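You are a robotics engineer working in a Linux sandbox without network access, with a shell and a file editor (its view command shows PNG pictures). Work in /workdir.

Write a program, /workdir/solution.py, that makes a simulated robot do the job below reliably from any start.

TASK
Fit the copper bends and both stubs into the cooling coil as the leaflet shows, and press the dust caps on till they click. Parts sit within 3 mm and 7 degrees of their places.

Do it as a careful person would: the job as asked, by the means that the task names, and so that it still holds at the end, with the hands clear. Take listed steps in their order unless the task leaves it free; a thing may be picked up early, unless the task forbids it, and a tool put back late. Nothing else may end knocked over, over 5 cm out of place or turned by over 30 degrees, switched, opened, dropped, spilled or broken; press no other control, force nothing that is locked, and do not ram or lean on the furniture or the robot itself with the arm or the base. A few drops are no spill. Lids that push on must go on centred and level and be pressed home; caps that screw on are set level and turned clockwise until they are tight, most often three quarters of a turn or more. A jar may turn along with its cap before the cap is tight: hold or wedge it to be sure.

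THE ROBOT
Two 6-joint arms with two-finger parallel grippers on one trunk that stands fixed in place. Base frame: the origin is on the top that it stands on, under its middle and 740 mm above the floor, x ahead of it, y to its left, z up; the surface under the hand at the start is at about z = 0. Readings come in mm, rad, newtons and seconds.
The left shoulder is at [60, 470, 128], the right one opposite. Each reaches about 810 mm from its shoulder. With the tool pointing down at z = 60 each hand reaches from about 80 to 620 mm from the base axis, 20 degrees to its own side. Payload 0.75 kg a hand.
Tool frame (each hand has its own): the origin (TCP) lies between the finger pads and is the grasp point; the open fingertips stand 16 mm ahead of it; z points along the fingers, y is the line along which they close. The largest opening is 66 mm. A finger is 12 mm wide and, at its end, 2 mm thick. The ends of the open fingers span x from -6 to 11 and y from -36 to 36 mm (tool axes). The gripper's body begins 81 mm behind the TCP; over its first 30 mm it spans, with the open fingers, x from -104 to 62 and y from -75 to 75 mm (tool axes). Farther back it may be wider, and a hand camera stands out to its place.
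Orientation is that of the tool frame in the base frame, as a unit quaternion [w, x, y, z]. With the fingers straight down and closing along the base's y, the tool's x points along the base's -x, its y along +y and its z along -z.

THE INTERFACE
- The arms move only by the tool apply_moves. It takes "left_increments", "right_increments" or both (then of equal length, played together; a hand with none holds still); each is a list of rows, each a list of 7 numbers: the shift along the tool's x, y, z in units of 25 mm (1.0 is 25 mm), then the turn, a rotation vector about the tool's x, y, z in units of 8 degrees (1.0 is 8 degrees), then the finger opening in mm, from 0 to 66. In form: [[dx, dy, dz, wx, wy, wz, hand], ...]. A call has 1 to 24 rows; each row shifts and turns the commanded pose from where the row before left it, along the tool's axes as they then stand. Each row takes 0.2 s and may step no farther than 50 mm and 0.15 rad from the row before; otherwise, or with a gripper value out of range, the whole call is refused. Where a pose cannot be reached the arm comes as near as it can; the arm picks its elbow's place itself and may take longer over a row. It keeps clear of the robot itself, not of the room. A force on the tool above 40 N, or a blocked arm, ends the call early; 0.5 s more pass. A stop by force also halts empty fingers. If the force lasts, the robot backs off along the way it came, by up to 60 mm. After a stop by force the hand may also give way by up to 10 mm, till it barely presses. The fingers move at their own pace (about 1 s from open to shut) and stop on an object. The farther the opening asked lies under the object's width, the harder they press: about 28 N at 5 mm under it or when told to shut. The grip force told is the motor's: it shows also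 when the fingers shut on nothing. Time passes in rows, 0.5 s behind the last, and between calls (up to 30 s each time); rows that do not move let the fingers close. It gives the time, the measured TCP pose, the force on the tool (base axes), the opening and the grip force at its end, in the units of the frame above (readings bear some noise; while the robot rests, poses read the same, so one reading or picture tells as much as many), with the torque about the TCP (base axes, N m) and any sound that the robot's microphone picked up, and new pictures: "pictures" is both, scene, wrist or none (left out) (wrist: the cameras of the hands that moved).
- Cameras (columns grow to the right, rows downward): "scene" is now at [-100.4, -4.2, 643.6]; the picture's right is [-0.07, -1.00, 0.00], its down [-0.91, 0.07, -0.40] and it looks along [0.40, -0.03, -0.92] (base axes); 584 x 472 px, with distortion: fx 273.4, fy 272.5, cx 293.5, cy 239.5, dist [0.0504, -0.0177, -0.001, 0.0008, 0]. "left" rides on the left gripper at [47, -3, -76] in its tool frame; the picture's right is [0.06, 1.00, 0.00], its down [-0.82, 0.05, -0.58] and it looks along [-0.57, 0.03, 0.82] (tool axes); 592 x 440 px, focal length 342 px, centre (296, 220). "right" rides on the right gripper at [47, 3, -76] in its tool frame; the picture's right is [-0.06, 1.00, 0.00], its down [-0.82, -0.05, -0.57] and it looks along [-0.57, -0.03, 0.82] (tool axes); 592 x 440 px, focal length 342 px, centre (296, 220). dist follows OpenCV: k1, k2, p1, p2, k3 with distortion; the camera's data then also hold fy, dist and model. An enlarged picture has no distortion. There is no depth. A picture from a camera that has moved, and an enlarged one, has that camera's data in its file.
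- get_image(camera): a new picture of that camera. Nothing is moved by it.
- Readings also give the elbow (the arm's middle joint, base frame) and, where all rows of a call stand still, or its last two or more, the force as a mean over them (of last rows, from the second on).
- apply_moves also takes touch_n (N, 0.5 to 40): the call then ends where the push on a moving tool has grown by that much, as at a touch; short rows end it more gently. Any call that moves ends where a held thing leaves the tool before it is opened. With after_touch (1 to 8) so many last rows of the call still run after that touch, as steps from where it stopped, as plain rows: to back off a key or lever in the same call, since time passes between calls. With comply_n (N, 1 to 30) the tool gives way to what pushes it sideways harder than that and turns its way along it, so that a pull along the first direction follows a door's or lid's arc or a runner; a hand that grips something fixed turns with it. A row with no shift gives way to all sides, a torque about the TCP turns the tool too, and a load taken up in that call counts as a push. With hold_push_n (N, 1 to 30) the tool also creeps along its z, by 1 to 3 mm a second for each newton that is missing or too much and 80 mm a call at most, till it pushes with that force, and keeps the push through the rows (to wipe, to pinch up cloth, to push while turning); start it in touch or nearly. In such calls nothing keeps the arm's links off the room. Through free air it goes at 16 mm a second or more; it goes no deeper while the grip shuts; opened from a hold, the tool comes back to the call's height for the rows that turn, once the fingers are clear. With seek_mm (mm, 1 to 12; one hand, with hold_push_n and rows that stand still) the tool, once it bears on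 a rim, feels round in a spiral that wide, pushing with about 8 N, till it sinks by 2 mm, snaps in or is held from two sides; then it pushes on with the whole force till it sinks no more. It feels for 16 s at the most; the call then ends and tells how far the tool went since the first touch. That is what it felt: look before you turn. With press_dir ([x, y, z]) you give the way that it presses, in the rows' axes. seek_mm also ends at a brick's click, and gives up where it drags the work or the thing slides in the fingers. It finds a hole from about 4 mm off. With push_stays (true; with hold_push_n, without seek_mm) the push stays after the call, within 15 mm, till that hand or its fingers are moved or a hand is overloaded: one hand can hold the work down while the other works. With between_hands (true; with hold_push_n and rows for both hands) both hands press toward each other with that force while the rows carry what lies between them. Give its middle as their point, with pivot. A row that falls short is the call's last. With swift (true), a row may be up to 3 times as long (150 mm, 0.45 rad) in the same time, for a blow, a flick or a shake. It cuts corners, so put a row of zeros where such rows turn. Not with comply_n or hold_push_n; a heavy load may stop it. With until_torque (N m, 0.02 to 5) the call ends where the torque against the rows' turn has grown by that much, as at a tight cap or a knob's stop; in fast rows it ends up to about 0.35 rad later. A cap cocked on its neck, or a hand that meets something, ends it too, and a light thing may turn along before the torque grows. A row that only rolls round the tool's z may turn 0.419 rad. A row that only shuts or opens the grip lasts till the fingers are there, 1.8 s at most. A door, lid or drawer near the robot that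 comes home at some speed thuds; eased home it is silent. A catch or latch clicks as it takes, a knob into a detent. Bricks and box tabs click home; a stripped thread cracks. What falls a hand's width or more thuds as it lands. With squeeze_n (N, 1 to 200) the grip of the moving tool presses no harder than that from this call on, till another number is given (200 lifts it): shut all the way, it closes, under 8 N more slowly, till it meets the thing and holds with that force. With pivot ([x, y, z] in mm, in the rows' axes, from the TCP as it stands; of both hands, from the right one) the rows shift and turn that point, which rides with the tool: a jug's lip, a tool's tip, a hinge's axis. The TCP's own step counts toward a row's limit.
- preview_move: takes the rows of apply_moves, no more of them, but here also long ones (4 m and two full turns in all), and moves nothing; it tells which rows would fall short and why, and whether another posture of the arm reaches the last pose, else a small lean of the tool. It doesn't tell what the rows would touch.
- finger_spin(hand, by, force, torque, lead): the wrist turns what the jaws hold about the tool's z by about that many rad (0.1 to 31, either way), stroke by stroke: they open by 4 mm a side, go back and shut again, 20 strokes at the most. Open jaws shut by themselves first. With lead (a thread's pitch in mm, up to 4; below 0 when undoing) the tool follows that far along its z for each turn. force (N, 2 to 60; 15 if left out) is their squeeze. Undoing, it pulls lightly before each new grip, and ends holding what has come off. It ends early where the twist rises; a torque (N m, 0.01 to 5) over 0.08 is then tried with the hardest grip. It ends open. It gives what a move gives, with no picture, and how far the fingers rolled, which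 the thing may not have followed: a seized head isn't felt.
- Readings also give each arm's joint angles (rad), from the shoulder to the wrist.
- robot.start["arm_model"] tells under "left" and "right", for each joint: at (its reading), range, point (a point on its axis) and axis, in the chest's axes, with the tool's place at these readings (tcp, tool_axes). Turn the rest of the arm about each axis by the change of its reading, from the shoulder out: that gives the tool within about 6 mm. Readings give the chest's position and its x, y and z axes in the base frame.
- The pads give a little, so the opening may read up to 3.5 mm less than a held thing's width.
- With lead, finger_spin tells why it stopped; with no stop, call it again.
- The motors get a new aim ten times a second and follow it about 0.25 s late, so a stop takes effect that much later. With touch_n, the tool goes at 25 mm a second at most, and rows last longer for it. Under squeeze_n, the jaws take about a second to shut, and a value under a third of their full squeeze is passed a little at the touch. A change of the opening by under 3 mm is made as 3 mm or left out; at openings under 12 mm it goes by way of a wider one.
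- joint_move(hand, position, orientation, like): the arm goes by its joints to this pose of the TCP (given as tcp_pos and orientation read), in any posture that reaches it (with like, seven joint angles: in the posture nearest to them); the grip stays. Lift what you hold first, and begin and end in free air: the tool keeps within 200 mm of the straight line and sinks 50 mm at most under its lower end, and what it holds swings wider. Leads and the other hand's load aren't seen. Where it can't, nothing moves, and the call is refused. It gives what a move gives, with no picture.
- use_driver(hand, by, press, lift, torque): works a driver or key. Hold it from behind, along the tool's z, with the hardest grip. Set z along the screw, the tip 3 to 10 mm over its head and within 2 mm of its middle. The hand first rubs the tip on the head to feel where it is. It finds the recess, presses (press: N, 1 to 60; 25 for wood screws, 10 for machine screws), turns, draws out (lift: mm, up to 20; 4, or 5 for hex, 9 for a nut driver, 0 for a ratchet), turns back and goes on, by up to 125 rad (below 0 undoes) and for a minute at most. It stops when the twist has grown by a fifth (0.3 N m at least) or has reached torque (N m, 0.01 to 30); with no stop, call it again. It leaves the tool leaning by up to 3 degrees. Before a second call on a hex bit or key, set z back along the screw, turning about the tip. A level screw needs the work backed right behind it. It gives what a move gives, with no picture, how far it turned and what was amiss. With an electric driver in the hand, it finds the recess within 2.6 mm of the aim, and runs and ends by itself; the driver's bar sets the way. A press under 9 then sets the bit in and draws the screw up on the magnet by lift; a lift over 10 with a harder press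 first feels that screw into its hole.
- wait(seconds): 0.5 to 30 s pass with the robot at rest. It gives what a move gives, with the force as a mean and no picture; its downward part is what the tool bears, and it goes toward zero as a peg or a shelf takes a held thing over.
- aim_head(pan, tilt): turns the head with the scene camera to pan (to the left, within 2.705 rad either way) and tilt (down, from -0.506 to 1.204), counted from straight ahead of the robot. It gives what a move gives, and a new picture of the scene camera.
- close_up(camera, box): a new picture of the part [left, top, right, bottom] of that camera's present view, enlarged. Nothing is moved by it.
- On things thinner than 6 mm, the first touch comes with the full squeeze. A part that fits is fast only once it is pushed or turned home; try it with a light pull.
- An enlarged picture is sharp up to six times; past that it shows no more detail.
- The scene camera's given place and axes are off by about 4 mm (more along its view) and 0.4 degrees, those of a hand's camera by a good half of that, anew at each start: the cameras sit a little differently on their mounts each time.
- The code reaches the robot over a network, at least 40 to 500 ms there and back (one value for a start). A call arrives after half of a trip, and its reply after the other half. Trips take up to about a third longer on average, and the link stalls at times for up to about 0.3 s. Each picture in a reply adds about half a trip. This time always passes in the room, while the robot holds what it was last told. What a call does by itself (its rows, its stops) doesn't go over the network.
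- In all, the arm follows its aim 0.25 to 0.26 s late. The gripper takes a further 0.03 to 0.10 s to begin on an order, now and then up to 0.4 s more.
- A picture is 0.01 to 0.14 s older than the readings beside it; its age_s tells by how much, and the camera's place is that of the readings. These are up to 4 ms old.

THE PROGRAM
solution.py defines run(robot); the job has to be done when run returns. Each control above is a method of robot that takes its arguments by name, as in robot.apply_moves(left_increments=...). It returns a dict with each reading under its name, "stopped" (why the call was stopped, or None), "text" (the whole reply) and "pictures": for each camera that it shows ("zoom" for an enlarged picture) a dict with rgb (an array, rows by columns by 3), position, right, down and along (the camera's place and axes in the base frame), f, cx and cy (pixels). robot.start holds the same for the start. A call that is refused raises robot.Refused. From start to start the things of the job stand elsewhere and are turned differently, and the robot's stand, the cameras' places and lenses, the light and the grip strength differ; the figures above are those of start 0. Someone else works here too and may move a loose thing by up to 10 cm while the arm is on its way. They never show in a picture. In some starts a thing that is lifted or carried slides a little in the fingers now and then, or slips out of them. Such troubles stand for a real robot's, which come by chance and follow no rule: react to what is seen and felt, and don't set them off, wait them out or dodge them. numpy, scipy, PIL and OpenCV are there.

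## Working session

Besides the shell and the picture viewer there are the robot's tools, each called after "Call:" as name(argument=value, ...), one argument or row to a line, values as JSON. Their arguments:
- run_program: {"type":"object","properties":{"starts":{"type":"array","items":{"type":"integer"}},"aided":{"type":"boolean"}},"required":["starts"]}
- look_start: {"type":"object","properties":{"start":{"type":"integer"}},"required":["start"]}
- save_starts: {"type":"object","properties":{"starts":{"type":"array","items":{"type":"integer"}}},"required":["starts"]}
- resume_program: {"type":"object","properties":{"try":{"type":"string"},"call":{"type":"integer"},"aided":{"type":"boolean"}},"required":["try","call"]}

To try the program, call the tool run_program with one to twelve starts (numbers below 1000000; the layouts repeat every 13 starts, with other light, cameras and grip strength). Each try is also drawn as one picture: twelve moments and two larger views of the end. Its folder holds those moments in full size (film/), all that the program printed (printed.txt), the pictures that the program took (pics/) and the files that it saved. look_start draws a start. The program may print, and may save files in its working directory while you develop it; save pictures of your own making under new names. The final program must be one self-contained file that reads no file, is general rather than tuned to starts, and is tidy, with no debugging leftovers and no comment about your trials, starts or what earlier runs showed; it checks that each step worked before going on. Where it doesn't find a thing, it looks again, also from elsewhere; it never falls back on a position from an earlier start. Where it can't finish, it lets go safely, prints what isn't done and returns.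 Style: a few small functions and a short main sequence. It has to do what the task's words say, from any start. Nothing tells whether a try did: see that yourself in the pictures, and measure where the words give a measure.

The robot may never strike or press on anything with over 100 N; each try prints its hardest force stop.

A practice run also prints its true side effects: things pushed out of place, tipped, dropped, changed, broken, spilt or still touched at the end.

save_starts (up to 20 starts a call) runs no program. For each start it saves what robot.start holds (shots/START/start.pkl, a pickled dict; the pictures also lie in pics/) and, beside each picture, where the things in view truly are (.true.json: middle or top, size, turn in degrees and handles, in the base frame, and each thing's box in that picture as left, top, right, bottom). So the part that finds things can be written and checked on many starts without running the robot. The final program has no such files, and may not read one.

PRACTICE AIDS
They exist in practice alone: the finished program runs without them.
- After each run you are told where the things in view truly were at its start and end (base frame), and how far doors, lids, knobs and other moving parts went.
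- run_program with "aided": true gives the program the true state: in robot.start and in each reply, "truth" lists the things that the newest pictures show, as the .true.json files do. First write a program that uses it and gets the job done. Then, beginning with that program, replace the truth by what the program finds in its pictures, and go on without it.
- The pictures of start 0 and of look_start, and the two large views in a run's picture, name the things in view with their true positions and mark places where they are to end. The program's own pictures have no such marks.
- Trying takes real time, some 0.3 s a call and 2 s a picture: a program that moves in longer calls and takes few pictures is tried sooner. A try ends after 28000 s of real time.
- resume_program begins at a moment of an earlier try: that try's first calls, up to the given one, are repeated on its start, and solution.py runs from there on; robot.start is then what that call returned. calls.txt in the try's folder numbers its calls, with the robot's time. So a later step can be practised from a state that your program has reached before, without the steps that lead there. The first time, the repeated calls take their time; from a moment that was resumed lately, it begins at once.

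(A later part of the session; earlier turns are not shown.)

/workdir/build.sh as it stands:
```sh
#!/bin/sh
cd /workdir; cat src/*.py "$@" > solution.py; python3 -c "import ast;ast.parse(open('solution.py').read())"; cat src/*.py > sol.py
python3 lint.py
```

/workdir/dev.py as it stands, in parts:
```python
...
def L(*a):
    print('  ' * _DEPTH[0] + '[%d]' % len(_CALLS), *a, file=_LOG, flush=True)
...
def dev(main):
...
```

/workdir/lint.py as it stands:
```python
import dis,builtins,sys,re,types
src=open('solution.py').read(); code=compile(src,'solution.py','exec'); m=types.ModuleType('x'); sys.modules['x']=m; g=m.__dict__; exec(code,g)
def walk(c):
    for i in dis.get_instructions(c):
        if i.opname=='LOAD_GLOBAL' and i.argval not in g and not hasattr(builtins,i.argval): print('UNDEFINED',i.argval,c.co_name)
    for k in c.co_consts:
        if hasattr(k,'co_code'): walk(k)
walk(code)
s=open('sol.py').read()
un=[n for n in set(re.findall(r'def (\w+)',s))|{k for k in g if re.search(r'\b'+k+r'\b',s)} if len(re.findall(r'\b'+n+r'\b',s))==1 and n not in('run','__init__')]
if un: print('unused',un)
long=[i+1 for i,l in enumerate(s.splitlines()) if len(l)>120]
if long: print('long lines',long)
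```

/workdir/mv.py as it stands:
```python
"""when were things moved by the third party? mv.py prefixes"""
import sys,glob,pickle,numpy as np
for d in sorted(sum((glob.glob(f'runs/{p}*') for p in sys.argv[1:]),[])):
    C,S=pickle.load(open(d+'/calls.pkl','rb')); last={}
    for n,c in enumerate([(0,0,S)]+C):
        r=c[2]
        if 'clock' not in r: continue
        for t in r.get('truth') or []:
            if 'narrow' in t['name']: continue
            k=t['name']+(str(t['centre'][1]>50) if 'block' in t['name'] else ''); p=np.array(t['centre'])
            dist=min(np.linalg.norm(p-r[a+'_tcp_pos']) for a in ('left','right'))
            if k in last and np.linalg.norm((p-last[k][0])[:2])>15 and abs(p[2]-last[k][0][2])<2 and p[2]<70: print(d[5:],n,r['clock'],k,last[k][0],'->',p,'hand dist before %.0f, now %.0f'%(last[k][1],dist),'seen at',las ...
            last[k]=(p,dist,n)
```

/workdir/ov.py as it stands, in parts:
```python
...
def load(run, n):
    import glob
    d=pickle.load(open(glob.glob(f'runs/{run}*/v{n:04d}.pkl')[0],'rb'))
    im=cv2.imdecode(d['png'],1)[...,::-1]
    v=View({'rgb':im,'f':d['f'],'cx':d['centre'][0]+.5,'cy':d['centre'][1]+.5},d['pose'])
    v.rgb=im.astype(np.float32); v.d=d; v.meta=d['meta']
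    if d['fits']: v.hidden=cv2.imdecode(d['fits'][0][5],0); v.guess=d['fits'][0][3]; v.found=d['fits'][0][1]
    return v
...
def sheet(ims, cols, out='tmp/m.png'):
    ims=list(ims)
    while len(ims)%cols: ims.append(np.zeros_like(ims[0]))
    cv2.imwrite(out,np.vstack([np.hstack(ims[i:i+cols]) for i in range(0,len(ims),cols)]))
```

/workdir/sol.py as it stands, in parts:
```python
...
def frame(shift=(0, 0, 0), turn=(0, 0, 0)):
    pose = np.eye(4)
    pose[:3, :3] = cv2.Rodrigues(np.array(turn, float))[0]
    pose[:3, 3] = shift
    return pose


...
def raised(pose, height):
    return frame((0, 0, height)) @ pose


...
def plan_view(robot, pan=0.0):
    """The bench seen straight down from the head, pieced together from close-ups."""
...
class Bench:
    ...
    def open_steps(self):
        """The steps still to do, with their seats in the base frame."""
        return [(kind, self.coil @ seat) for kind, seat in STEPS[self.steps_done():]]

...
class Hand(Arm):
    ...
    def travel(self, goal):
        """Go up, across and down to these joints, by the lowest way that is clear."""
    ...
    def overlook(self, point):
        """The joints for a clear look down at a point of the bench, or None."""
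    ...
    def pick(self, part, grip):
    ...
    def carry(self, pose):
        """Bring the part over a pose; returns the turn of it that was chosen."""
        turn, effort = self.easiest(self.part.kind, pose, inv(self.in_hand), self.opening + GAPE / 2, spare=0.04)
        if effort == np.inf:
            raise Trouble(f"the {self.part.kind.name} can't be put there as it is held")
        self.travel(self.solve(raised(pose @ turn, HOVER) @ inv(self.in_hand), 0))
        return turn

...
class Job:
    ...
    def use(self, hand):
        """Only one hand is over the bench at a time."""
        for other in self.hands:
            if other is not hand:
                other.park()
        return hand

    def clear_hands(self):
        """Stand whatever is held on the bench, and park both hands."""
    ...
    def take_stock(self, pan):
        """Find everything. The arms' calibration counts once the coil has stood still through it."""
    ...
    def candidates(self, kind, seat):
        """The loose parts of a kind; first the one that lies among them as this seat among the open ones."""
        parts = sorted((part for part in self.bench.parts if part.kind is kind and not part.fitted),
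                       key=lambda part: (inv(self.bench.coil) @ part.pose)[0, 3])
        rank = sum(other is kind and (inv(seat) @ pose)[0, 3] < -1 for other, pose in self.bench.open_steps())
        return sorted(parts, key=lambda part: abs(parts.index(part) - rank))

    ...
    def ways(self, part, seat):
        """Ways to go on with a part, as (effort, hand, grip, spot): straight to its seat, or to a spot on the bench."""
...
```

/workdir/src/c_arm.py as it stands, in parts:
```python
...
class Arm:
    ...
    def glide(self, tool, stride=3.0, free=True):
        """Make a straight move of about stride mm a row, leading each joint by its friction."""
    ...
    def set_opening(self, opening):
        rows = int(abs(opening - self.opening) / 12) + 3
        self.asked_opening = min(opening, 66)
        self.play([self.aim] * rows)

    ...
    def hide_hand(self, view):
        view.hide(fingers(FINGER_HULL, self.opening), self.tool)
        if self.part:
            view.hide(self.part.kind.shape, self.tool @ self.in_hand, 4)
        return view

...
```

Call:
run_program(
  starts=[40,41,42,43,44,45,46,47,48,49,50,51],
  aided=true,
)

```text
start 40: the program ran to its end; ended at 946 s after 585 calls; force stops 0; side effects: none; picture: runs/018_start40/film.png
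truly, at the start (base frame, mm): narrow coil bend middle [118.0, -246.0, 35.0], turned 114.0 degrees; narrow coil bend middle [76.0, -265.0, 35.0], turned 114.0 degrees; narrow coil bend middle [34.0, -284.0, 35.0], turned 114.0 degrees; narrow coil bend middle [-8.0, -302.0, 35.0], turned 114.0 degrees; narrow coil bend middle [175.0, 257.0, 35.0], turned 86.0 degrees; narrow coil bend middle [129.0, 260.0, 35.0], turned 86.0 degrees; wide coil bend middle [83.0, 264.0, 37.0], turned 86.0 degrees; inlet stub middle [304.0, 310.0, 36.0], turned -166.0 degrees; wide outlet stub middle [110.0, 158.0, 31.0], turned 101.0 degrees; red dust cap middle [337.0, -4.0, 9.0], turned 114.0 degrees; blue dust cap middle [220.0, 396.0, 9.0], turned -59.0 degrees; drilled kitting block middle [106.0, 262.0, 10.0], turned 176.0 degrees; drilled kitting block middle [55.0, -274.0, 10.0], turned -156.0 degrees
truly, at the end (base frame, mm): narrow coil bend middle [205.0, -14.0, 139.0], turned 90.0 degrees; narrow coil bend middle [249.0, -33.0, 139.0], turned 90.0 degrees; narrow coil bend middle [205.0, -90.0, 139.0], turned 89.0 degrees; narrow coil bend middle [249.0, -109.0, 139.0], turned 90.0 degrees; narrow coil bend middle [249.0, 42.0, 139.0], turned 90.0 degrees; narrow coil bend middle [205.0, 61.0, 139.0], turned 90.0 degrees; wide coil bend middle [227.0, 109.0, 141.0], turned 157.0 degrees; inlet stub middle [249.0, -166.0, 148.0], turned 121.0 degrees; wide outlet stub middle [205.0, -148.0, 143.0], turned 86.0 degrees; red dust cap middle [249.0, -166.0, 181.0], turned 44.0 degrees; blue dust cap middle [205.0, -148.0, 171.0], turned 60.0 degrees; drilled kitting block middle [107.0, 262.0, 10.0], turned 176.0 degrees; drilled kitting block middle [56.0, -274.0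, 10.0], turned -155.0 degrees
All parts are fitted.

start 41: the program ran to its end; ended at 1040 s after 622 calls; force stops 0; side effects: none; picture: runs/018_start41/film.png
truly, at the start (base frame, mm): narrow coil bend middle [226.0, 371.0, 35.0], turned -92.0 degrees; narrow coil bend middle [272.0, 369.0, 35.0], turned -92.0 degrees; narrow coil bend middle [318.0, 367.0, 35.0], turned -92.0 degrees; narrow coil bend middle [363.0, 365.0, 35.0], turned -92.0 degrees; narrow coil bend middle [104.0, -197.0, 35.0], turned -98.0 degrees; narrow coil bend middle [149.0, -203.0, 35.0], turned -98.0 degrees; wide coil bend middle [195.0, -209.0, 37.0], turned -98.0 degrees; inlet stub middle [337.0, 85.0, 36.0], turned 13.0 degrees; wide outlet stub middle [354.0, -124.0, 31.0], turned -25.0 degrees; red dust cap middle [389.0, -74.0, 9.0], turned 125.0 degrees; blue dust cap middle [157.0, -321.0, 9.0], turned 35.0 degrees; finned cooling coil middle [223.0, 74.0, 62.0], turned -90.0 degrees; leaflet middle [550.0, 201.0, 133.0], turned -91.0 degrees; drilled kitting block middle [172.0, -206.0, 10.0], turned -8.0 degrees; drilled kitting block middle [295.0, 368.0, 10.0], turned -2.0 degrees
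truly, at the end (base frame, mm): narrow coil bend middle [201.0, 160.0, 139.0], turned 90.0 degrees; narrow coil bend middle [245.0, 140.0, 139.0], turned -89.0 degrees; narrow coil bend middle [201.0, 83.0, 139.0], turned -90.0 degrees; narrow coil bend middle [245.0, 65.0, 139.0], turned -90.0 degrees; narrow coil bend middle [201.0, 7.0, 139.0], turned -90.0 degrees; narrow coil bend middle [245.0, -11.0, 139.0], turned -90.0 degrees; wide coil bend middle [223.0, -59.0, 141.0], turned 157.0 degrees; inlet stub middle [201.0, 216.0, 148.0], turned 46.0 degrees; wide outlet stub middle [245.0, 197.0, 143.0], turned 17.0 degrees; red dust cap middle [201.0, 216.0, 181.0], turned 166.0 degrees; blue dust cap middle [245.0, 197.0, 171.0], turned -33.0 degrees; drilled kitting block middle [293.0, 368.0, 10.0], turned -2.0 degrees; drilled kitting block middle [173.0, -207.0, 10.0], turned -8.0 degrees; leaflet middle [550.0, 201.0, 133.0], turned -91.0 degrees
All parts are fitted.

start 42: the program ran to its end; ended at 938 s after 582 calls; force stops 0; side effects: none; picture: runs/018_start42/film.png
truly, at the start (base frame, mm): narrow coil bend middle [264.0, 353.0, 35.0], turned -79.0 degrees; narrow coil bend middle [309.0, 362.0, 35.0], turned -79.0 degrees; narrow coil bend middle [354.0, 371.0, 35.0], turned -79.0 degrees; narrow coil bend middle [399.0, 380.0, 35.0], turned -79.0 degrees; narrow coil bend middle [244.0, -199.0, 35.0], turned -99.0 degrees; narrow coil bend middle [290.0, -206.0, 35.0], turned -99.0 degrees; wide coil bend middle [335.0, -213.0, 37.0], turned -99.0 degrees; inlet stub middle [331.0, -90.0, 36.0], turned -4.0 degrees; wide outlet stub middle [390.0, 68.0, 31.0], turned -51.0 degrees; red dust cap middle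 [118.0, -207.0, 9.0], turned -42.0 degrees; blue dust cap middle [402.0, -120.0, 9.0], turned -145.0 degrees; finned cooling coil middle [223.0, 74.0, 62.0], turned -90.0 degrees; drilled kitting block middle [312.0, -210.0, 10.0], turned -9.0 degrees; drilled kitting block middle [331.0, 366.0, 10.0], turned 11.0 degrees; leaflet middle [567.0, 26.0, 133.0], turned -89.0 degrees
truly, at the end (base frame, mm): narrow coil bend middle [245.0, 65.0, 139.0], turned -90.0 degrees; narrow coil bend middle [201.0, 83.0, 139.0], turned -89.0 degrees; narrow coil bend middle [245.0, 140.0, 139.0], turned -90.0 degrees; narrow coil bend middle [201.0, 159.0, 139.0], turned -90.0 degrees; narrow coil bend middle [201.0, 8.0, 139.0], turned -90.0 degrees; narrow coil bend middle [245.0, -11.0, 139.0], turned -90.0 degrees; wide coil bend middle [223.0, -59.0, 141.0], turned 157.0 degrees; inlet stub middle [201.0, 217.0, 148.0], turned 15.0 degrees; wide outlet stub middle [245.0, 197.0, 143.0], turned -45.0 degrees; red dust cap middle [201.0, 217.0, 181.0], turned -1.0 degrees; blue dust cap middle [245.0, 197.0, 171.0], turned -65.0 degrees; drilled kitting block middle [332.0, 367.0, 10.0], turned 11.0 degrees; drilled kitting block middle [311.0, -211.0, 10.0], turned -9.0 degrees
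All parts are fitted.

start 43: the program ran to its end; ended at 946 s after 564 calls; force stops 0; side effects: none; picture: runs/018_start43/film.png
truly, at the start (base frame, mm): narrow coil bend middle [224.0, 385.0, 35.0], turned -110.0 degrees; narrow coil bend middle [267.0, 370.0, 35.0], turned -110.0 degrees; narrow coil bend middle [310.0, 354.0, 35.0], turned -110.0 degrees; narrow coil bend middle [354.0, 339.0, 35.0], turned -110.0 degrees; narrow coil bend middle [192.0, -246.0, 35.0], turned -74.0 degrees; narrow coil bend middle [236.0, -234.0, 35.0], turned -74.0 degrees; wide coil bend middle [280.0, -221.0, 37.0], turned -74.0 degrees; inlet stub middle [366.0, -236.0, 36.0], turned -20.0 degrees; wide outlet stub middle [386.0, -57.0, 31.0], turned 71.0 degrees; red dust cap middle [488.0, -190.0, 9.0], turned 129.0 degrees; blue dust cap middle [322.0, -42.0, 9.0], turned 168.0 degrees; finned cooling coil middle [223.0, 74.0, 62.0], turned -90.0 degrees; leaflet middle [537.0, 101.0, 133.0], turned -97.0 degrees; drilled kitting block middle [258.0, -228.0, 10.0], turned 16.0 degrees; drilled kitting block middle [289.0, 362.0, 10.0], turned -20.0 degrees
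truly, at the end (base frame, mm): narrow coil bend middle [201.0, 159.0, 139.0], turned -90.0 degrees; narrow coil bend middle [245.0, 140.0, 139.0], turned -90.0 degrees; narrow coil bend middle [201.0, 84.0, 139.0], turned -89.0 degrees; narrow coil bend middle [245.0, 64.0, 139.0], turned -90.0 degrees; narrow coil bend middle [245.0, -11.0, 139.0], turned -90.0 degrees; narrow coil bend middle [201.0, 7.0, 139.0], turned -90.0 degrees; wide coil bend middle [223.0, -59.0, 141.0], turned 156.0 degrees; inlet stub middle [201.0, 216.0, 148.0], turned 14.0 degrees; wide outlet stub middle [245.0, 197.0, 143.0], turned -33.0 degrees; red dust cap middle [201.0, 216.0, 181.0], turned -35.0 degrees; blue dust cap middle [245.0, 197.0, 171.0], turned -94.0 degrees; drilled kitting block middle [289.0, 362.0, 10.0], turned -20.0 degrees; drilled kitting block middle [258.0, -228.0, 10.0], turned 16.0 degrees
All parts are fitted.

start 44: the program ran to its end; ended at 881 s after 529 calls; force stops 0; side effects: none; picture: runs/018_start44/film.png
truly, at the start (base frame, mm): narrow coil bend middle [233.0, 368.0, 35.0], turned -72.0 degrees; narrow coil bend middle [277.0, 382.0, 35.0], turned -72.0 degrees; narrow coil bend middle [321.0, 396.0, 35.0], turned -72.0 degrees; narrow coil bend middle [365.0, 410.0, 35.0], turned -72.0 degrees; narrow coil bend middle [329.0, -179.0, 35.0], turned -91.0 degrees; narrow coil bend middle [375.0, -180.0, 35.0], turned -91.0 degrees; wide coil bend middle [420.0, -181.0, 37.0], turned -91.0 degrees; inlet stub middle [183.0, -173.0, 36.0], turned 140.0 degrees; wide outlet stub middle [396.0, 121.0, 31.0], turned 173.0 degrees; red dust cap middle [157.0, -4.0, 9.0], turned -173.0 degrees; blue dust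 cap middle [272.0, -219.0, 9.0], turned 119.0 degrees; finned cooling coil middle [273.0, 74.0, 62.0], turned -90.0 degrees; drilled kitting block middle [398.0, -181.0, 10.0], turned -1.0 degrees; drilled kitting block middle [299.0, 389.0, 10.0], turned 18.0 degrees; leaflet middle [641.0, 156.0, 133.0], turned -91.0 degrees
truly, at the end (base frame, mm): narrow coil bend middle [295.0, 64.0, 139.0], turned -90.0 degrees; narrow coil bend middle [251.0, 84.0, 139.0], turned -90.0 degrees; narrow coil bend middle [295.0, 140.0, 139.0], turned -90.0 degrees; narrow coil bend middle [251.0, 159.0, 139.0], turned -90.0 degrees; narrow coil bend middle [251.0, 8.0, 139.0], turned -90.0 degrees; narrow coil bend middle [295.0, -12.0, 139.0], turned -90.0 degrees; wide coil bend middle [273.0, -59.0, 141.0], turned 156.0 degrees; inlet stub middle [251.0, 216.0, 148.0], turned 121.0 degrees; wide outlet stub middle [295.0, 198.0, 143.0], turned -91.0 degrees; red dust cap middle [251.0, 216.0, 181.0], turned -176.0 degrees; blue dust cap middle [295.0, 198.0, 171.0], turned -159.0 degrees; drilled kitting block middle [300.0, 390.0, 10.0], turned 18.0 degrees; drilled kitting block middle [397.0, -181.0, 10.0], turned -2.0 degrees; seal carton middle [198.0, -820.0, 9.0], turned -98.0 degrees
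All parts are fitted.

start 45: the program ran to its end; ended at 1268 s after 622 calls; force stops 0; side effects: none; picture: runs/018_start45/film.png
truly, at the start (base frame, mm): narrow coil bend middle [192.0, 291.0, 35.0], turned -52.0 degrees; narrow coil bend middle [229.0, 319.0, 35.0], turned -52.0 degrees; narrow coil bend middle [265.0, 348.0, 35.0], turned -52.0 degrees; narrow coil bend middle [301.0, 376.0, 35.0], turned -52.0 degrees; narrow coil bend middle [129.0, -247.0, 35.0], turned -85.0 degrees; narrow coil bend middle [174.0, -243.0, 35.0], turned -85.0 degrees; wide coil bend middle [220.0, -239.0, 37.0], turned -85.0 degrees; inlet stub middle [370.0, -236.0, 36.0], turned 95.0 degrees; wide outlet stub middle [427.0, -43.0, 31.0], turned 93.0 degrees; red dust cap middle [512.0, -133.0, 9.0], turned 9.0 degrees; blue dust cap middle [548.0, -224.0, 9.0], turned -9.0 degrees; finned cooling coil middle [273.0, 24.0, 62.0], turned -90.0 degrees; drilled kitting block middle [197.0, -241.0, 10.0], turned 5.0 degrees; drilled kitting block middle [247.0, 334.0, 10.0], turned 38.0 degrees; leaflet middle [657.0, 135.0, 133.0], turned -88.0 degrees
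truly, at the end (base frame, mm): narrow coil bend middle [295.0, 14.0, 139.0], turned -90.0 degrees; narrow coil bend middle [251.0, 33.0, 139.0], turned -90.0 degrees; narrow coil bend middle [295.0, 91.0, 139.0], turned -90.0 degrees; narrow coil bend middle [251.0, 110.0, 139.0], turned -90.0 degrees; narrow coil bend middle [295.0, -61.0, 139.0], turned -90.0 degrees; narrow coil bend middle [251.0, -42.0, 139.0], turned -91.0 degrees; wide coil bend middle [273.0, -109.0, 141.0], turned 157.0 degrees; inlet stub middle [251.0, 166.0, 148.0], turned 90.0 degrees; wide outlet stub middle [295.0, 147.0, 143.0], turned 15.0 degrees; red dust cap middle [251.0, 166.0, 181.0], turned 83.0 degrees; blue dust cap middle [295.0, 148.0, 171.0], turned 88.0 degrees; drilled kitting block middle [246.0, 333.0, 10.0], turned 38.0 degrees; drilled kitting block middle [196.0, -243.0, 10.0], turned 6.0 degrees
All parts are fitted.

start 46: the program ran to its end; ended at 1046 s after 612 calls; force stops 0; side effects: none; picture: runs/018_start46/film.png
truly, at the start (base frame, mm): narrow coil bend middle [153.0, 348.0, 35.0], turned -91.0 degrees; narrow coil bend middle [199.0, 346.0, 35.0], turned -91.0 degrees; narrow coil bend middle [245.0, 345.0, 35.0], turned -91.0 degrees; narrow coil bend middle [291.0, 344.0, 35.0], turned -91.0 degrees; narrow coil bend middle [194.0, -191.0, 35.0], turned -90.0 degrees; narrow coil bend middle [240.0, -191.0, 35.0], turned -90.0 degrees; wide coil bend middle [286.0, -191.0, 37.0], turned -90.0 degrees; inlet stub middle [400.0, 127.0, 36.0], turned -66.0 degrees; wide outlet stub middle [346.0, -106.0, 31.0], turned 98.0 degrees; red dust cap middle [70.0, -286.0, 9.0], turned -69.0 degrees; blue dust cap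 middle [144.0, -229.0, 9.0], turned 167.0 degrees; finned cooling coil middle [223.0, 74.0, 62.0], turned -90.0 degrees; drilled kitting block middle [263.0, -191.0, 10.0], turned 0.0 degrees; leaflet middle [559.0, 30.0, 133.0], turned -81.0 degrees; drilled kitting block middle [222.0, 346.0, 10.0], turned -1.0 degrees
truly, at the end (base frame, mm): narrow coil bend middle [201.0, 160.0, 139.0], turned 90.0 degrees; narrow coil bend middle [245.0, 140.0, 139.0], turned -90.0 degrees; narrow coil bend middle [201.0, 83.0, 139.0], turned -90.0 degrees; narrow coil bend middle [245.0, 64.0, 139.0], turned -90.0 degrees; narrow coil bend middle [201.0, 7.0, 139.0], turned -91.0 degrees; narrow coil bend middle [245.0, -12.0, 139.0], turned -91.0 degrees; wide coil bend middle [223.0, -59.0, 141.0], turned 157.0 degrees; inlet stub middle [201.0, 217.0, 148.0], turned -122.0 degrees; wide outlet stub middle [245.0, 197.0, 143.0], turned 106.0 degrees; red dust cap middle [201.0, 217.0, 181.0], turned -31.0 degrees; blue dust cap middle [245.0, 197.0, 171.0], turned -37.0 degrees; drilled kitting block middle [221.0, 346.0, 10.0], turned -2.0 degrees; drilled kitting block middle [261.0, -193.0, 10.0], turned 0.0 degrees
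All parts are fitted.

start 47: the program ran to its end; ended at 1076 s after 575 calls; force stops 0; side effects: none; picture: runs/018_start47/film.png
truly, at the start (base frame, mm): narrow coil bend middle [271.0, 360.0, 35.0], turned -85.0 degrees; narrow coil bend middle [317.0, 364.0, 35.0], turned -85.0 degrees; narrow coil bend middle [363.0, 368.0, 35.0], turned -85.0 degrees; narrow coil bend middle [408.0, 373.0, 35.0], turned -85.0 degrees; narrow coil bend middle [165.0, -216.0, 35.0], turned -85.0 degrees; narrow coil bend middle [211.0, -212.0, 35.0], turned -85.0 degrees; wide coil bend middle [257.0, -208.0, 37.0], turned -85.0 degrees; inlet stub middle [322.0, -109.0, 36.0], turned -92.0 degrees; wide outlet stub middle [74.0, -72.0, 31.0], turned 37.0 degrees; red dust cap middle [359.0, -41.0, 9.0], turned 109.0 degrees; blue dust cap middle [228.0, -301.0, 9.0], turned 13.0 degrees; finned cooling coil middle [223.0, 74.0, 62.0], turned -90.0 degrees; drilled kitting block middle [234.0, -210.0, 10.0], turned 5.0 degrees; leaflet middle [563.0, 14.0, 133.0], turned -102.0 degrees; drilled kitting block middle [340.0, 366.0, 10.0], turned 5.0 degrees
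truly, at the end (base frame, mm): narrow coil bend middle [245.0, 64.0, 139.0], turned -90.0 degrees; narrow coil bend middle [201.0, 83.0, 139.0], turned -90.0 degrees; narrow coil bend middle [245.0, 141.0, 139.0], turned -90.0 degrees; narrow coil bend middle [201.0, 160.0, 139.0], turned -90.0 degrees; narrow coil bend middle [245.0, -11.0, 139.0], turned -90.0 degrees; narrow coil bend middle [201.0, 8.0, 139.0], turned -90.0 degrees; wide coil bend middle [223.0, -59.0, 141.0], turned 157.0 degrees; inlet stub middle [201.0, 217.0, 148.0], turned -166.0 degrees; wide outlet stub middle [245.0, 197.0, 143.0], turned 148.0 degrees; red dust cap middle [201.0, 217.0, 181.0], turned 147.0 degrees; blue dust cap middle [245.0, 197.0, 171.0], turned 78.0 degrees; drilled kitting block middle [339.0, 367.0, 10.0], turned 6.0 degrees; drilled kitting block middle [233.0, -213.0, 10.0], turned 5.0 degrees
All parts are fitted.

start 48: the program ran to its end; ended at 1097 s after 675 calls; force stops 0; side effects: none; picture: runs/018_start48/film.png
truly, at the start (base frame, mm): narrow coil bend middle [251.0, 346.0, 35.0], turned -63.0 degrees; narrow coil bend middle [293.0, 366.0, 35.0], turned -63.0 degrees; narrow coil bend middle [334.0, 387.0, 35.0], turned -63.0 degrees; narrow coil bend middle [375.0, 408.0, 35.0], turned -63.0 degrees; narrow coil bend middle [280.0, -180.0, 35.0], turned -88.0 degrees; narrow coil bend middle [326.0, -178.0, 35.0], turned -88.0 degrees; wide coil bend middle [372.0, -177.0, 37.0], turned -88.0 degrees; inlet stub middle [100.0, -147.0, 36.0], turned 137.0 degrees; wide outlet stub middle [174.0, -216.0, 31.0], turned 62.0 degrees; red dust cap middle [556.0, -116.0, 9.0], turned 68.0 degrees; blue dust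 cap middle [235.0, -294.0, 9.0], turned -17.0 degrees; finned cooling coil middle [273.0, 74.0, 62.0], turned -90.0 degrees; drilled kitting block middle [349.0, -178.0, 10.0], turned 2.0 degrees; leaflet middle [599.0, 153.0, 133.0], turned -94.0 degrees; drilled kitting block middle [313.0, 377.0, 10.0], turned 27.0 degrees
truly, at the end (base frame, mm): narrow coil bend middle [295.0, 64.0, 139.0], turned -90.0 degrees; narrow coil bend middle [251.0, 84.0, 139.0], turned -90.0 degrees; narrow coil bend middle [295.0, 141.0, 139.0], turned -90.0 degrees; narrow coil bend middle [251.0, 160.0, 139.0], turned -90.0 degrees; narrow coil bend middle [295.0, -12.0, 139.0], turned -91.0 degrees; narrow coil bend middle [251.0, 8.0, 139.0], turned -90.0 degrees; wide coil bend middle [273.0, -59.0, 141.0], turned 157.0 degrees; inlet stub middle [251.0, 217.0, 148.0], turned 120.0 degrees; wide outlet stub middle [295.0, 197.0, 143.0], turned 94.0 degrees; red dust cap middle [251.0, 217.0, 181.0], turned 165.0 degrees; blue dust cap middle [295.0, 197.0, 171.0], turned 49.0 degrees; drilled kitting block middle [311.0, 377.0, 10.0], turned 27.0 degrees; drilled kitting block middle [349.0, -178.0, 10.0], turned 2.0 degrees; seal carton middle [198.0, -820.0, 9.0], turned -98.0 degrees
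All parts are fitted.

start 49: the program ran to its end; ended at 1208 s after 676 calls; force stops 0; side effects: none; picture: runs/018_start49/film.png
truly, at the start (base frame, mm): narrow coil bend middle [207.0, 412.0, 35.0], turned -115.0 degrees; narrow coil bend middle [249.0, 393.0, 35.0], turned -115.0 degrees; narrow coil bend middle [291.0, 374.0, 35.0], turned -115.0 degrees; narrow coil bend middle [333.0, 354.0, 35.0], turned -115.0 degrees; narrow coil bend middle [186.0, -184.0, 35.0], turned -111.0 degrees; narrow coil bend middle [229.0, -201.0, 35.0], turned -111.0 degrees; wide coil bend middle [272.0, -217.0, 37.0], turned -111.0 degrees; inlet stub middle [-5.0, -129.0, 36.0], turned -158.0 degrees; wide outlet stub middle [386.0, -134.0, 31.0], turned 100.0 degrees; red dust cap middle [512.0, -134.0, 9.0], turned 143.0 degrees; blue dust cap middle [441.0, -278.0, 9.0], turned 109.0 degrees; finned cooling coil middle [223.0, 74.0, 62.0], turned -90.0 degrees; drilled kitting block middle [251.0, -209.0, 10.0], turned -21.0 degrees; leaflet middle [576.0, 137.0, 133.0], turned -97.0 degrees; drilled kitting block middle [270.0, 383.0, 10.0], turned -25.0 degrees
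truly, at the end (base frame, mm): narrow coil bend middle [201.0, 83.0, 139.0], turned -90.0 degrees; narrow coil bend middle [245.0, 140.0, 139.0], turned 90.0 degrees; narrow coil bend middle [201.0, 159.0, 139.0], turned 90.0 degrees; narrow coil bend middle [245.0, 64.0, 139.0], turned 90.0 degrees; narrow coil bend middle [201.0, 7.0, 139.0], turned -90.0 degrees; narrow coil bend middle [245.0, -12.0, 139.0], turned -90.0 degrees; wide coil bend middle [223.0, -59.0, 141.0], turned 157.0 degrees; inlet stub middle [201.0, 217.0, 148.0], turned -150.0 degrees; wide outlet stub middle [245.0, 197.0, 143.0], turned 165.0 degrees; red dust cap middle [201.0, 217.0, 181.0], turned -116.0 degrees; blue dust cap middle [245.0, 197.0, 171.0], turned 164.0 degrees; drilled kitting block middle [270.0, 383.0, 10.0], turned -25.0 degrees; drilled kitting block middle [250.0, -210.0, 10.0], turned -20.0 degrees
Looking again, because the blue cap is not where it was.
All parts are fitted.

start 50: the program ran to its end; ended at 1259 s after 606 calls; force stops 0; side effects: none; picture: runs/018_start50/film.png
truly, at the start (base frame, mm): narrow coil bend middle [340.0, 371.0, 35.0], turned -129.0 degrees; narrow coil bend middle [376.0, 342.0, 35.0], turned -129.0 degrees; narrow coil bend middle [412.0, 314.0, 35.0], turned -129.0 degrees; narrow coil bend middle [448.0, 285.0, 35.0], turned -129.0 degrees; narrow coil bend middle [207.0, -246.0, 35.0], turned -76.0 degrees; narrow coil bend middle [251.0, -234.0, 35.0], turned -76.0 degrees; wide coil bend middle [296.0, -223.0, 37.0], turned -76.0 degrees; inlet stub middle [328.0, 13.0, 36.0], turned -176.0 degrees; wide outlet stub middle [391.0, -10.0, 31.0], turned 104.0 degrees; red dust cap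 middle [331.0, -111.0, 9.0], turned 48.0 degrees; blue dust cap middle [407.0, -85.0, 9.0], turned -3.0 degrees; finned cooling coil middle [223.0, 74.0, 62.0], turned -90.0 degrees; drilled kitting block middle [274.0, -229.0, 10.0], turned 14.0 degrees; drilled kitting block middle [394.0, 328.0, 10.0], turned -39.0 degrees; leaflet middle [610.0, 54.0, 133.0], turned -91.0 degrees
truly, at the end (base frame, mm): narrow coil bend middle [201.0, 160.0, 139.0], turned 90.0 degrees; narrow coil bend middle [245.0, 140.0, 139.0], turned 90.0 degrees; narrow coil bend middle [201.0, 83.0, 139.0], turned 90.0 degrees; narrow coil bend middle [245.0, 65.0, 139.0], turned 90.0 degrees; narrow coil bend middle [245.0, -11.0, 139.0], turned -90.0 degrees; narrow coil bend middle [201.0, 8.0, 139.0], turned -90.0 degrees; wide coil bend middle [223.0, -59.0, 141.0], turned 157.0 degrees; inlet stub middle [201.0, 217.0, 148.0], turned -135.0 degrees; wide outlet stub middle [245.0, 198.0, 143.0], turned 145.0 degrees; red dust cap middle [201.0, 217.0, 181.0], turned 53.0 degrees; blue dust cap middle [245.0, 198.0, 171.0], turned 87.0 degrees; drilled kitting block middle [395.0, 328.0, 10.0], turned -38.0 degrees; drilled kitting block middle [272.0, -231.0, 10.0], turned 15.0 degrees
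All parts are fitted.

start 51: the program ran to its end; ended at 975 s after 626 calls; force stops 0; side effects: none; picture: runs/018_start51/film.png
truly, at the start (base frame, mm): narrow coil bend middle [117.0, 305.0, 35.0], turned -84.0 degrees; narrow coil bend middle [162.0, 310.0, 35.0], turned -84.0 degrees; narrow coil bend middle [208.0, 314.0, 35.0], turned -84.0 degrees; narrow coil bend middle [254.0, 319.0, 35.0], turned -84.0 degrees; narrow coil bend middle [151.0, -227.0, 35.0], turned -89.0 degrees; narrow coil bend middle [197.0, -226.0, 35.0], turned -89.0 degrees; wide coil bend middle [243.0, -225.0, 37.0], turned -89.0 degrees; inlet stub middle [140.0, -336.0, 36.0], turned 141.0 degrees; wide outlet stub middle [42.0, -281.0, 31.0], turned -122.0 degrees; red dust cap middle [1.0, -253.0, 9.0], turned -159.0 degrees; blue dust cap middle [53.0, -92.0, 9.0], turned 90.0 degrees; finned cooling coil middle [173.0, 24.0, 62.0], turned -90.0 degrees; drilled kitting block middle [220.0, -226.0, 10.0], turned 1.0 degrees; leaflet middle [510.0, 9.0, 133.0], turned -81.0 degrees; drilled kitting block middle [185.0, 312.0, 10.0], turned 6.0 degrees
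truly, at the end (base frame, mm): narrow coil bend middle [195.0, 14.0, 139.0], turned -90.0 degrees; narrow coil bend middle [151.0, 34.0, 139.0], turned -90.0 degrees; narrow coil bend middle [195.0, 90.0, 139.0], turned -89.0 degrees; narrow coil bend middle [151.0, 109.0, 139.0], turned -90.0 degrees; narrow coil bend middle [195.0, -61.0, 139.0], turned -90.0 degrees; narrow coil bend middle [151.0, -43.0, 139.0], turned -90.0 degrees; wide coil bend middle [173.0, -109.0, 141.0], turned -23.0 degrees; inlet stub middle [151.0, 167.0, 148.0], turned 105.0 degrees; wide outlet stub middle [195.0, 147.0, 143.0], turned -30.0 degrees; red dust cap middle [151.0, 167.0, 181.0], turned -142.0 degrees; blue dust cap middle [195.0, 147.0, 171.0], turned 179.0 degrees; drilled kitting block middle [184.0, 313.0, 10.0], turned 6.0 degrees; drilled kitting block middle [221.0, -226.0, 10.0], turned 1.0 degrees
All parts are fitted.
```

```bash
cd /workdir && python3 sm.py 018; python3 mv.py 018
```

```text
018_start40 ight 0.88@300 pect 0.82@546 coil 0.68@320 tted 0.83@438 | 419 slid[-2.2, 0.1, 0.6, 0.5, -0.2, -0.1]; 488 snap; 579 snap | All parts are fitted.
018_start41 ight 0.83@412 pect 0.83@357 coil 0.78@138 tted 0.90@518 | 525 snap; 617 snap | All parts are fitted.
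018_start42 ight 0.87@349 pect 0.79@126 coil 0.79@127 tted 0.85@474 | 159 slid[-1.8, 0.0, 0.7, 0.9, 1.6, 0.0]; 178 stuck; 180 slid[-0.3, -0.2, -0.0, -0.9, 2.9, 0.3]; 317 slid[-0.2, 0.1, 6.6, -0.2, -0.9, -0.2]; 503 snap; 577 snap | All parts are fitted.
018_start43 ight 0.88@400 pect 0.77@446 coil 0.82@131 tted 0.87@502 | 507 snap; 559 snap | All parts are fitted.
018_start44 ight 0.89@325 pect 0.82@345 coil 0.77@166 tted 0.90@508 | 432 snap; 500 stuck; 524 snap | All parts are fitted.
018_start45 ight 0.90@302 pect 0.82@437 coil 0.79@131 tted 0.89@536 | 281 slid[-0.6, 0.2, 0.8, -0.4, 2.4, 0.0]; 532 snap; 617 snap | All parts are fitted.
018_start46 ight 0.91@474 pect 0.82@455 coil 0.81@131 tted 0.85@108 | 89 slid[-0.4, 0.5, 1.7, 2.2, 1.7, -0.1]; 513 snap; 607 snap | All parts are fitted.
018_start47 ight 0.84@362 pect 0.59@542 coil 0.81@119 tted 0.84@447 | 443 slid[1.2, 0.2, -1.4, 0.4, -0.5, -0.0]; 445 slid[1.4, -0.0, 1.1, -0.2, -2.9, 0.0]; 468 snap; 540 stuck; 570 snap | All parts are fitted.
018_start48 ight 0.83@446 pect 0.85@542 coil 0.80@128 tted 0.84@147 | 324 coil[0.6, 1.2, 1.7]; 339 stuck; 380 slid[1.8, 0.3, 0.1, 0.1, 0.3, 0.0]; 560 stuck; 583 snap; 669 snap | All parts are fitted.
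018_start49 ight 0.87@405 pect 0.83@347 coil 0.80@134 tted 0.85@634 | 532 slid[1.6, 0.0, -1.3, -0.1, -0.4, -0.0]; 559 snap; 567 the blue cap is not where it was'); 643 stuck; 671 snap | All parts are fitted.
018_start50 ight 0.88@367 pect 0.76@258 coil 0.74@301 tted 0.89@526 | 95 slid[0.6, 0.1, 2.8, 1.3, -0.6, -0.2]; 129 slid[-0.7, -0.0, 0.5, -1.7, 2.4, 0.1]; 212 slid[-1.2, 0.0, 0.9, -0.7, 2.2, 0.0]; 217 slid[-0.0, 0.1, -1.9, -0.1, 2.7, -0.4]; 253 slid[-1.4, 0.2, 0.7, 0.6, 2.2, 0.1]; 258 slid[-1.1, -0.2, -3.4, -1.5, 0.7, 0.3]; 497 slid[0.9, 0.0, 2.0, 0.0, -2.8, 0.0]; 522 snap; 547 slid[-0.3, -0.0, 1.1, -0.2, -2.7, 0.0]; 601 snap | All parts are fitted.
018_start51 ight 0.88@576 pect 0.79@593 coil 0.56@339 tted 0.86@553 | 562 snap; 621 snap | All parts are fitted.
018_start49 565 1018.0 blue dust cap [ 441. -278.    9.] -> [ 384. -300.    9.] hand dist before 401, now 76 seen at 564
```

```bash
cd /workdir && cp -r src tmp/src_018
cat > x_drop.py <<'E'
def main(robot):
    job = Job(robot); job.take_stock(0.0); bench = job.bench
    rng = np.random.default_rng(int(abs(robot.start['left_tcp_pos'][0]) * 10 + robot.start['pictures']['scene']['f'] * 100))
    steps = bench.open_steps(); high = rng.choice(11, 3, replace=False)
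    for i, (kind, seat) in enumerate(steps):
        try:
            part = job.candidates(kind, seat)[0]
            effort, hand, grip, spot = min(job.ways(part, seat), key=lambda way: way[0])
            job.use(hand).pick(part, grip)
            if i in high and spot is None:
                hand.carry(seat)
            hand.glide(frame((*rng.normal(0, 1.5, 2), rng.uniform(-20, 10))) @ hand.tool @ frame(turn=(0, rng.normal(0, 0.04), 0)))
            L('DROP', kind.name, (hand.tool @ hand.in_hand)[:3, 3])
            hand.part = None
            hand.set_opening(hand.opening + 8)
            hand.glide(raised(hand.tool, 50), 8)
        except Trouble as t:
            if part in bench.parts: bench.parts.remove(part)
    job.clear_hands()
    view = plan_view(robot); truth = robot.last['truth']; views = []
    for t in truth:
        if any(w in t['name'] for w in ('bend', 'stub', 'cap')):
            L('END', t['name'], t['centre'], t['yaw'], t['tilt'], t['foot_top_z'])
            if t['tilt'] > 5:
                point = np.array(t['centre'])
                for hand in sorted(job.hands, key=lambda hand: norm(hand.shoulder - point)):
                    joints = hand.overlook(point + (0, 0, 10))
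                    if joints is not None:
                        job.use(hand).travel(joints); hand.set_opening(66)
                        v = hand.hide_hand(hand.view(point[None], 70)); views.append((t, v.no))
                        break
    _pk.dump(dict(rgb=view.rgb.clip(0, 255).astype(np.uint8), f=view.f, centre=view.centre, pose=view.pose, truth=truth, views=views,
                  coil=bench.coil, height_error=bench.height_error, arms={h.name: (h.errors, h.mount) for h in job.hands}), open('drop.pkl', 'wb'))
run = dev(main)
E
./build.sh dev.py x_drop.py
```

```text
long lines [693, 790, 791, 817, 1106]
```

Call:
run_program(
  starts=[41,42,45,48],
  aided=true,
)

```text
start 41: the program ran to its end; ended at 596 s after 325 calls; force stops 0; side effects: none; picture: runs/019_start41/film.png
truly, at the start (base frame, mm): narrow coil bend middle [226.0, 371.0, 35.0], turned -92.0 degrees; narrow coil bend middle [272.0, 369.0, 35.0], turned -92.0 degrees; narrow coil bend middle [318.0, 367.0, 35.0], turned -92.0 degrees; narrow coil bend middle [363.0, 365.0, 35.0], turned -92.0 degrees; narrow coil bend middle [104.0, -197.0, 35.0], turned -98.0 degrees; narrow coil bend middle [149.0, -203.0, 35.0], turned -98.0 degrees; wide coil bend middle [195.0, -209.0, 37.0], turned -98.0 degrees; inlet stub middle [337.0, 85.0, 36.0], turned 13.0 degrees; wide outlet stub middle [354.0, -124.0, 31.0], turned -25.0 degrees; red dust cap middle [389.0, -74.0, 9.0], turned 125.0 degrees; blue dust cap middle [157.0, -321.0, 9.0], turned 35.0 degrees; finned cooling coil middle [223.0, 74.0, 62.0], turned -90.0 degrees; leaflet middle [550.0, 201.0, 133.0], turned -91.0 degrees; drilled kitting block middle [172.0, -206.0, 10.0], turned -8.0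 degrees; drilled kitting block middle [295.0, 368.0, 10.0], turned -2.0 degrees
truly, at the end (base frame, mm): narrow coil bend middle [226.0, 376.0, 46.0], turned -91.0 degrees; narrow coil bend middle [282.0, 143.0, 23.0], turned -90.0 degrees; narrow coil bend middle [328.0, 369.0, 36.0], turned -97.0 degrees; narrow coil bend middle [346.0, 364.0, 25.0], turned -98.0 degrees; narrow coil bend middle [104.0, -201.0, 46.0], turned -97.0 degrees; narrow coil bend middle [146.0, -202.0, 35.0], turned -98.0 degrees; wide coil bend middle [174.0, -206.0, 25.0], turned -98.0 degrees; inlet stub middle [196.0, 219.0, 151.0], turned 115.0 degrees; wide outlet stub middle [335.0, -92.0, 10.0], turned 35.0 degrees; red dust cap middle [346.0, 19.0, 9.0], turned 136.0 degrees; blue dust cap middle [101.0, -327.0, 9.0], turned 50.0 degrees; finned cooling coil middle [223.0, 74.0, 62.0], turned -90.0 degrees; drilled kitting block middle [172.0, -206.0, 10.0], turned -8.0 degrees; drilled kitting block middle [293.0, 368.0, 10.0], turned -2.0 degrees; leaflet middle [550.0, 201.0, 133.0], turned -91.0 degrees

start 42: the program ran to its end; ended at 573 s after 322 calls; force stops 0; side effects: none; picture: runs/019_start42/film.png
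truly, at the start (base frame, mm): narrow coil bend middle [264.0, 353.0, 35.0], turned -79.0 degrees; narrow coil bend middle [309.0, 362.0, 35.0], turned -79.0 degrees; narrow coil bend middle [354.0, 371.0, 35.0], turned -79.0 degrees; narrow coil bend middle [399.0, 380.0, 35.0], turned -79.0 degrees; narrow coil bend middle [244.0, -199.0, 35.0], turned -99.0 degrees; narrow coil bend middle [290.0, -206.0, 35.0], turned -99.0 degrees; wide coil bend middle [335.0, -213.0, 37.0], turned -99.0 degrees; inlet stub middle [331.0, -90.0, 36.0], turned -4.0 degrees; wide outlet stub middle [390.0, 68.0, 31.0], turned -51.0 degrees; red dust cap middle [118.0, -207.0, 9.0], turned -42.0 degrees; blue dust cap middle [402.0, -120.0, 9.0], turned -145.0 degrees; finned cooling coil middle [223.0, 74.0, 62.0], turned -90.0 degrees; drilled kitting block middle [312.0, -210.0, 10.0], turned -9.0 degrees; drilled kitting block middle [331.0, 366.0, 10.0], turned 11.0 degrees; leaflet middle [567.0, 26.0, 133.0], turned -89.0 degrees
truly, at the end (base frame, mm): narrow coil bend middle [259.0, 359.0, 41.0], turned -95.0 degrees; narrow coil bend middle [289.0, 360.0, 25.0], turned -78.0 degrees; narrow coil bend middle [360.0, 366.0, 46.0], turned -79.0 degrees; narrow coil bend middle [199.0, 167.0, 150.0], turned -89.0 degrees; narrow coil bend middle [217.0, 94.0, 121.0], turned -107.0 degrees; narrow coil bend middle [290.0, -202.0, 41.0], turned -90.0 degrees; wide coil bend middle [323.0, -206.0, 25.0], turned -117.0 degrees; inlet stub middle [247.0, 228.0, 111.0], turned 104.0 degrees; wide outlet stub middle [344.0, 87.0, 10.0], turned -122.0 degrees; red dust cap middle [115.0, -240.0, 9.0], turned 23.0 degrees; blue dust cap middle [425.0, -105.0, 9.0], turned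 37.0 degrees; leaflet middle [567.0, 26.0, 133.0], turned -89.0 degrees; drilled kitting block middle [312.0, -211.0, 10.0], turned -9.0 degrees; drilled kitting block middle [331.0, 366.0, 10.0], turned 11.0 degrees; finned cooling coil middle [223.0, 74.0, 62.0], turned -90.0 degrees

start 45: the program ran to its end; ended at 703 s after 329 calls; force stops 0; side effects: none; picture: runs/019_start45/film.png
truly, at the start (base frame, mm): narrow coil bend middle [192.0, 291.0, 35.0], turned -52.0 degrees; narrow coil bend middle [229.0, 319.0, 35.0], turned -52.0 degrees; narrow coil bend middle [265.0, 348.0, 35.0], turned -52.0 degrees; narrow coil bend middle [301.0, 376.0, 35.0], turned -52.0 degrees; narrow coil bend middle [129.0, -247.0, 35.0], turned -85.0 degrees; narrow coil bend middle [174.0, -243.0, 35.0], turned -85.0 degrees; wide coil bend middle [220.0, -239.0, 37.0], turned -85.0 degrees; inlet stub middle [370.0, -236.0, 36.0], turned 95.0 degrees; wide outlet stub middle [427.0, -43.0, 31.0], turned 93.0 degrees; red dust cap middle [512.0, -133.0, 9.0], turned 9.0 degrees; blue dust cap middle [548.0, -224.0, 9.0], turned -9.0 degrees; finned cooling coil middle [273.0, 24.0, 62.0], turned -90.0 degrees; drilled kitting block middle [197.0, -241.0, 10.0], turned 5.0 degrees; drilled kitting block middle [247.0, 334.0, 10.0], turned 38.0 degrees; leaflet middle [657.0, 135.0, 133.0], turned -88.0 degrees
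truly, at the end (base frame, mm): narrow coil bend middle [198.0, 291.0, 46.0], turned -51.0 degrees; narrow coil bend middle [228.0, 320.0, 35.0], turned -52.0 degrees; narrow coil bend middle [258.0, 351.0, 46.0], turned -53.0 degrees; narrow coil bend middle [251.0, 109.0, 139.0], turned -90.0 degrees; narrow coil bend middle [180.0, -126.0, 6.0], turned 86.0 degrees; narrow coil bend middle [295.0, 25.0, 150.0], turned -90.0 degrees; wide coil bend middle [219.0, -242.0, 37.0], turned -83.0 degrees; inlet stub middle [374.0, -232.0, 36.0], turned 89.0 degrees; wide outlet stub middle [263.0, 149.0, 120.0], turned 65.0 degrees; red dust cap middle [496.0, -88.0, 9.0], turned 35.0 degrees; blue dust cap middle [565.0, -214.0, 12.0], turned -65.0 degrees; drilled kitting block middle [246.0, 335.0, 10.0], turned 39.0 degrees; leaflet middle [657.0, 135.0, 133.0], turned -88.0 degrees; finned cooling coil middle [273.0, 24.0, 62.0], turned -90.0 degrees

start 48: the program ran to its end; ended at 565 s after 322 calls; force stops 0; side effects: none; picture: runs/019_start48/film.png
truly, at the start (base frame, mm): narrow coil bend middle [251.0, 346.0, 35.0], turned -63.0 degrees; narrow coil bend middle [293.0, 366.0, 35.0], turned -63.0 degrees; narrow coil bend middle [334.0, 387.0, 35.0], turned -63.0 degrees; narrow coil bend middle [375.0, 408.0, 35.0], turned -63.0 degrees; narrow coil bend middle [280.0, -180.0, 35.0], turned -88.0 degrees; narrow coil bend middle [326.0, -178.0, 35.0], turned -88.0 degrees; wide coil bend middle [372.0, -177.0, 37.0], turned -88.0 degrees; inlet stub middle [100.0, -147.0, 36.0], turned 137.0 degrees; wide outlet stub middle [174.0, -216.0, 31.0], turned 62.0 degrees; red dust cap middle [556.0, -116.0, 9.0], turned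 68.0 degrees; blue dust cap middle [235.0, -294.0, 9.0], turned -17.0 degrees; finned cooling coil middle [273.0, 74.0, 62.0], turned -90.0 degrees; drilled kitting block middle [349.0, -178.0, 10.0], turned 2.0 degrees; leaflet middle [599.0, 153.0, 133.0], turned -94.0 degrees; drilled kitting block middle [313.0, 377.0, 10.0], turned 27.0 degrees
truly, at the end (base frame, mm): narrow coil bend middle [251.0, 346.0, 35.0], turned -64.0 degrees; narrow coil bend middle [296.0, 361.0, 46.0], turned -63.0 degrees; narrow coil bend middle [333.0, 388.0, 35.0], turned -64.0 degrees; narrow coil bend middle [376.0, 406.0, 46.0], turned -63.0 degrees; narrow coil bend middle [295.0, -11.0, 139.0], turned -90.0 degrees; narrow coil bend middle [324.0, -179.0, 35.0], turned -89.0 degrees; wide coil bend middle [371.0, -179.0, 37.0], turned -89.0 degrees; inlet stub middle [71.0, 356.0, 10.0], turned 84.0 degrees; wide outlet stub middle [146.0, -196.0, 10.0], turned 52.0 degrees; red dust cap middle [521.0, -125.0, 9.0], turned 65.0 degrees; blue dust cap middle [241.0, -297.0, 9.0], turned -19.0 degrees; drilled kitting block middle [347.0, -179.0, 10.0], turned 1.0 degrees; drilled kitting block middle [313.0, 377.0, 10.0], turned 27.0 degrees; finned cooling coil middle [273.0, 74.0, 62.0], turned -90.0 degrees
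```

```bash
cd /workdir && cat > t25.py <<'E'
import glob,pickle,cv2,numpy as np
from ov import sheet
ims=[]
for d in sorted(glob.glob('runs/019*')):
    D=pickle.load(open(d+'/drop.pkl','rb'))
    print(d[5:],[(t['name'][:3]+t['name'][-4:],int(t['centre'][2]),t['tilt']) for t in D['truth'] if any(w in t['name'] for w in ('bend','stub','cap'))])
    for t,n in D['views']:
        im=cv2.resize(cv2.imread(d+'/v%04d.jpg'%n),(296,220),interpolation=cv2.INTER_AREA); cv2.putText(im,'%s z%d t%d'%(d[-2:],t['centre'][2],t['tilt']),(3,210),0,.5,(0,255,255),1); ims.append(im)
sheet(ims,6)
E
python3 t25.py | tr -d "' "
```

```text
019_start41[(narbend,46,0),(narbend,23,154),(narbend,36,68),(narbend,25,90),(narbend,46,0),(narbend,35,11),(widbend,25,90),(inlstub,151,10),(widstub,10,90),(redcap,9,0),(blucap,9,0)]
019_start42[(narbend,41,16),(narbend,25,90),(narbend,46,0),(narbend,150,0),(narbend,121,54),(narbend,41,16),(widbend,25,90),(inlstub,111,90),(widstub,10,90),(redcap,9,180),(blucap,9,180)]
019_start45[(narbend,46,0),(narbend,35,0),(narbend,46,0),(narbend,139,0),(narbend,6,90),(narbend,150,0),(widbend,37,0),(inlstub,36,0),(widstub,120,112),(redcap,9,180),(blucap,12,92)]
019_start48[(narbend,35,0),(narbend,46,0),(narbend,35,0),(narbend,46,0),(narbend,139,0),(narbend,35,0),(widbend,37,0),(inlstub,10,90),(widstub,10,90),(redcap,9,0),(blucap,9,0)]
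```

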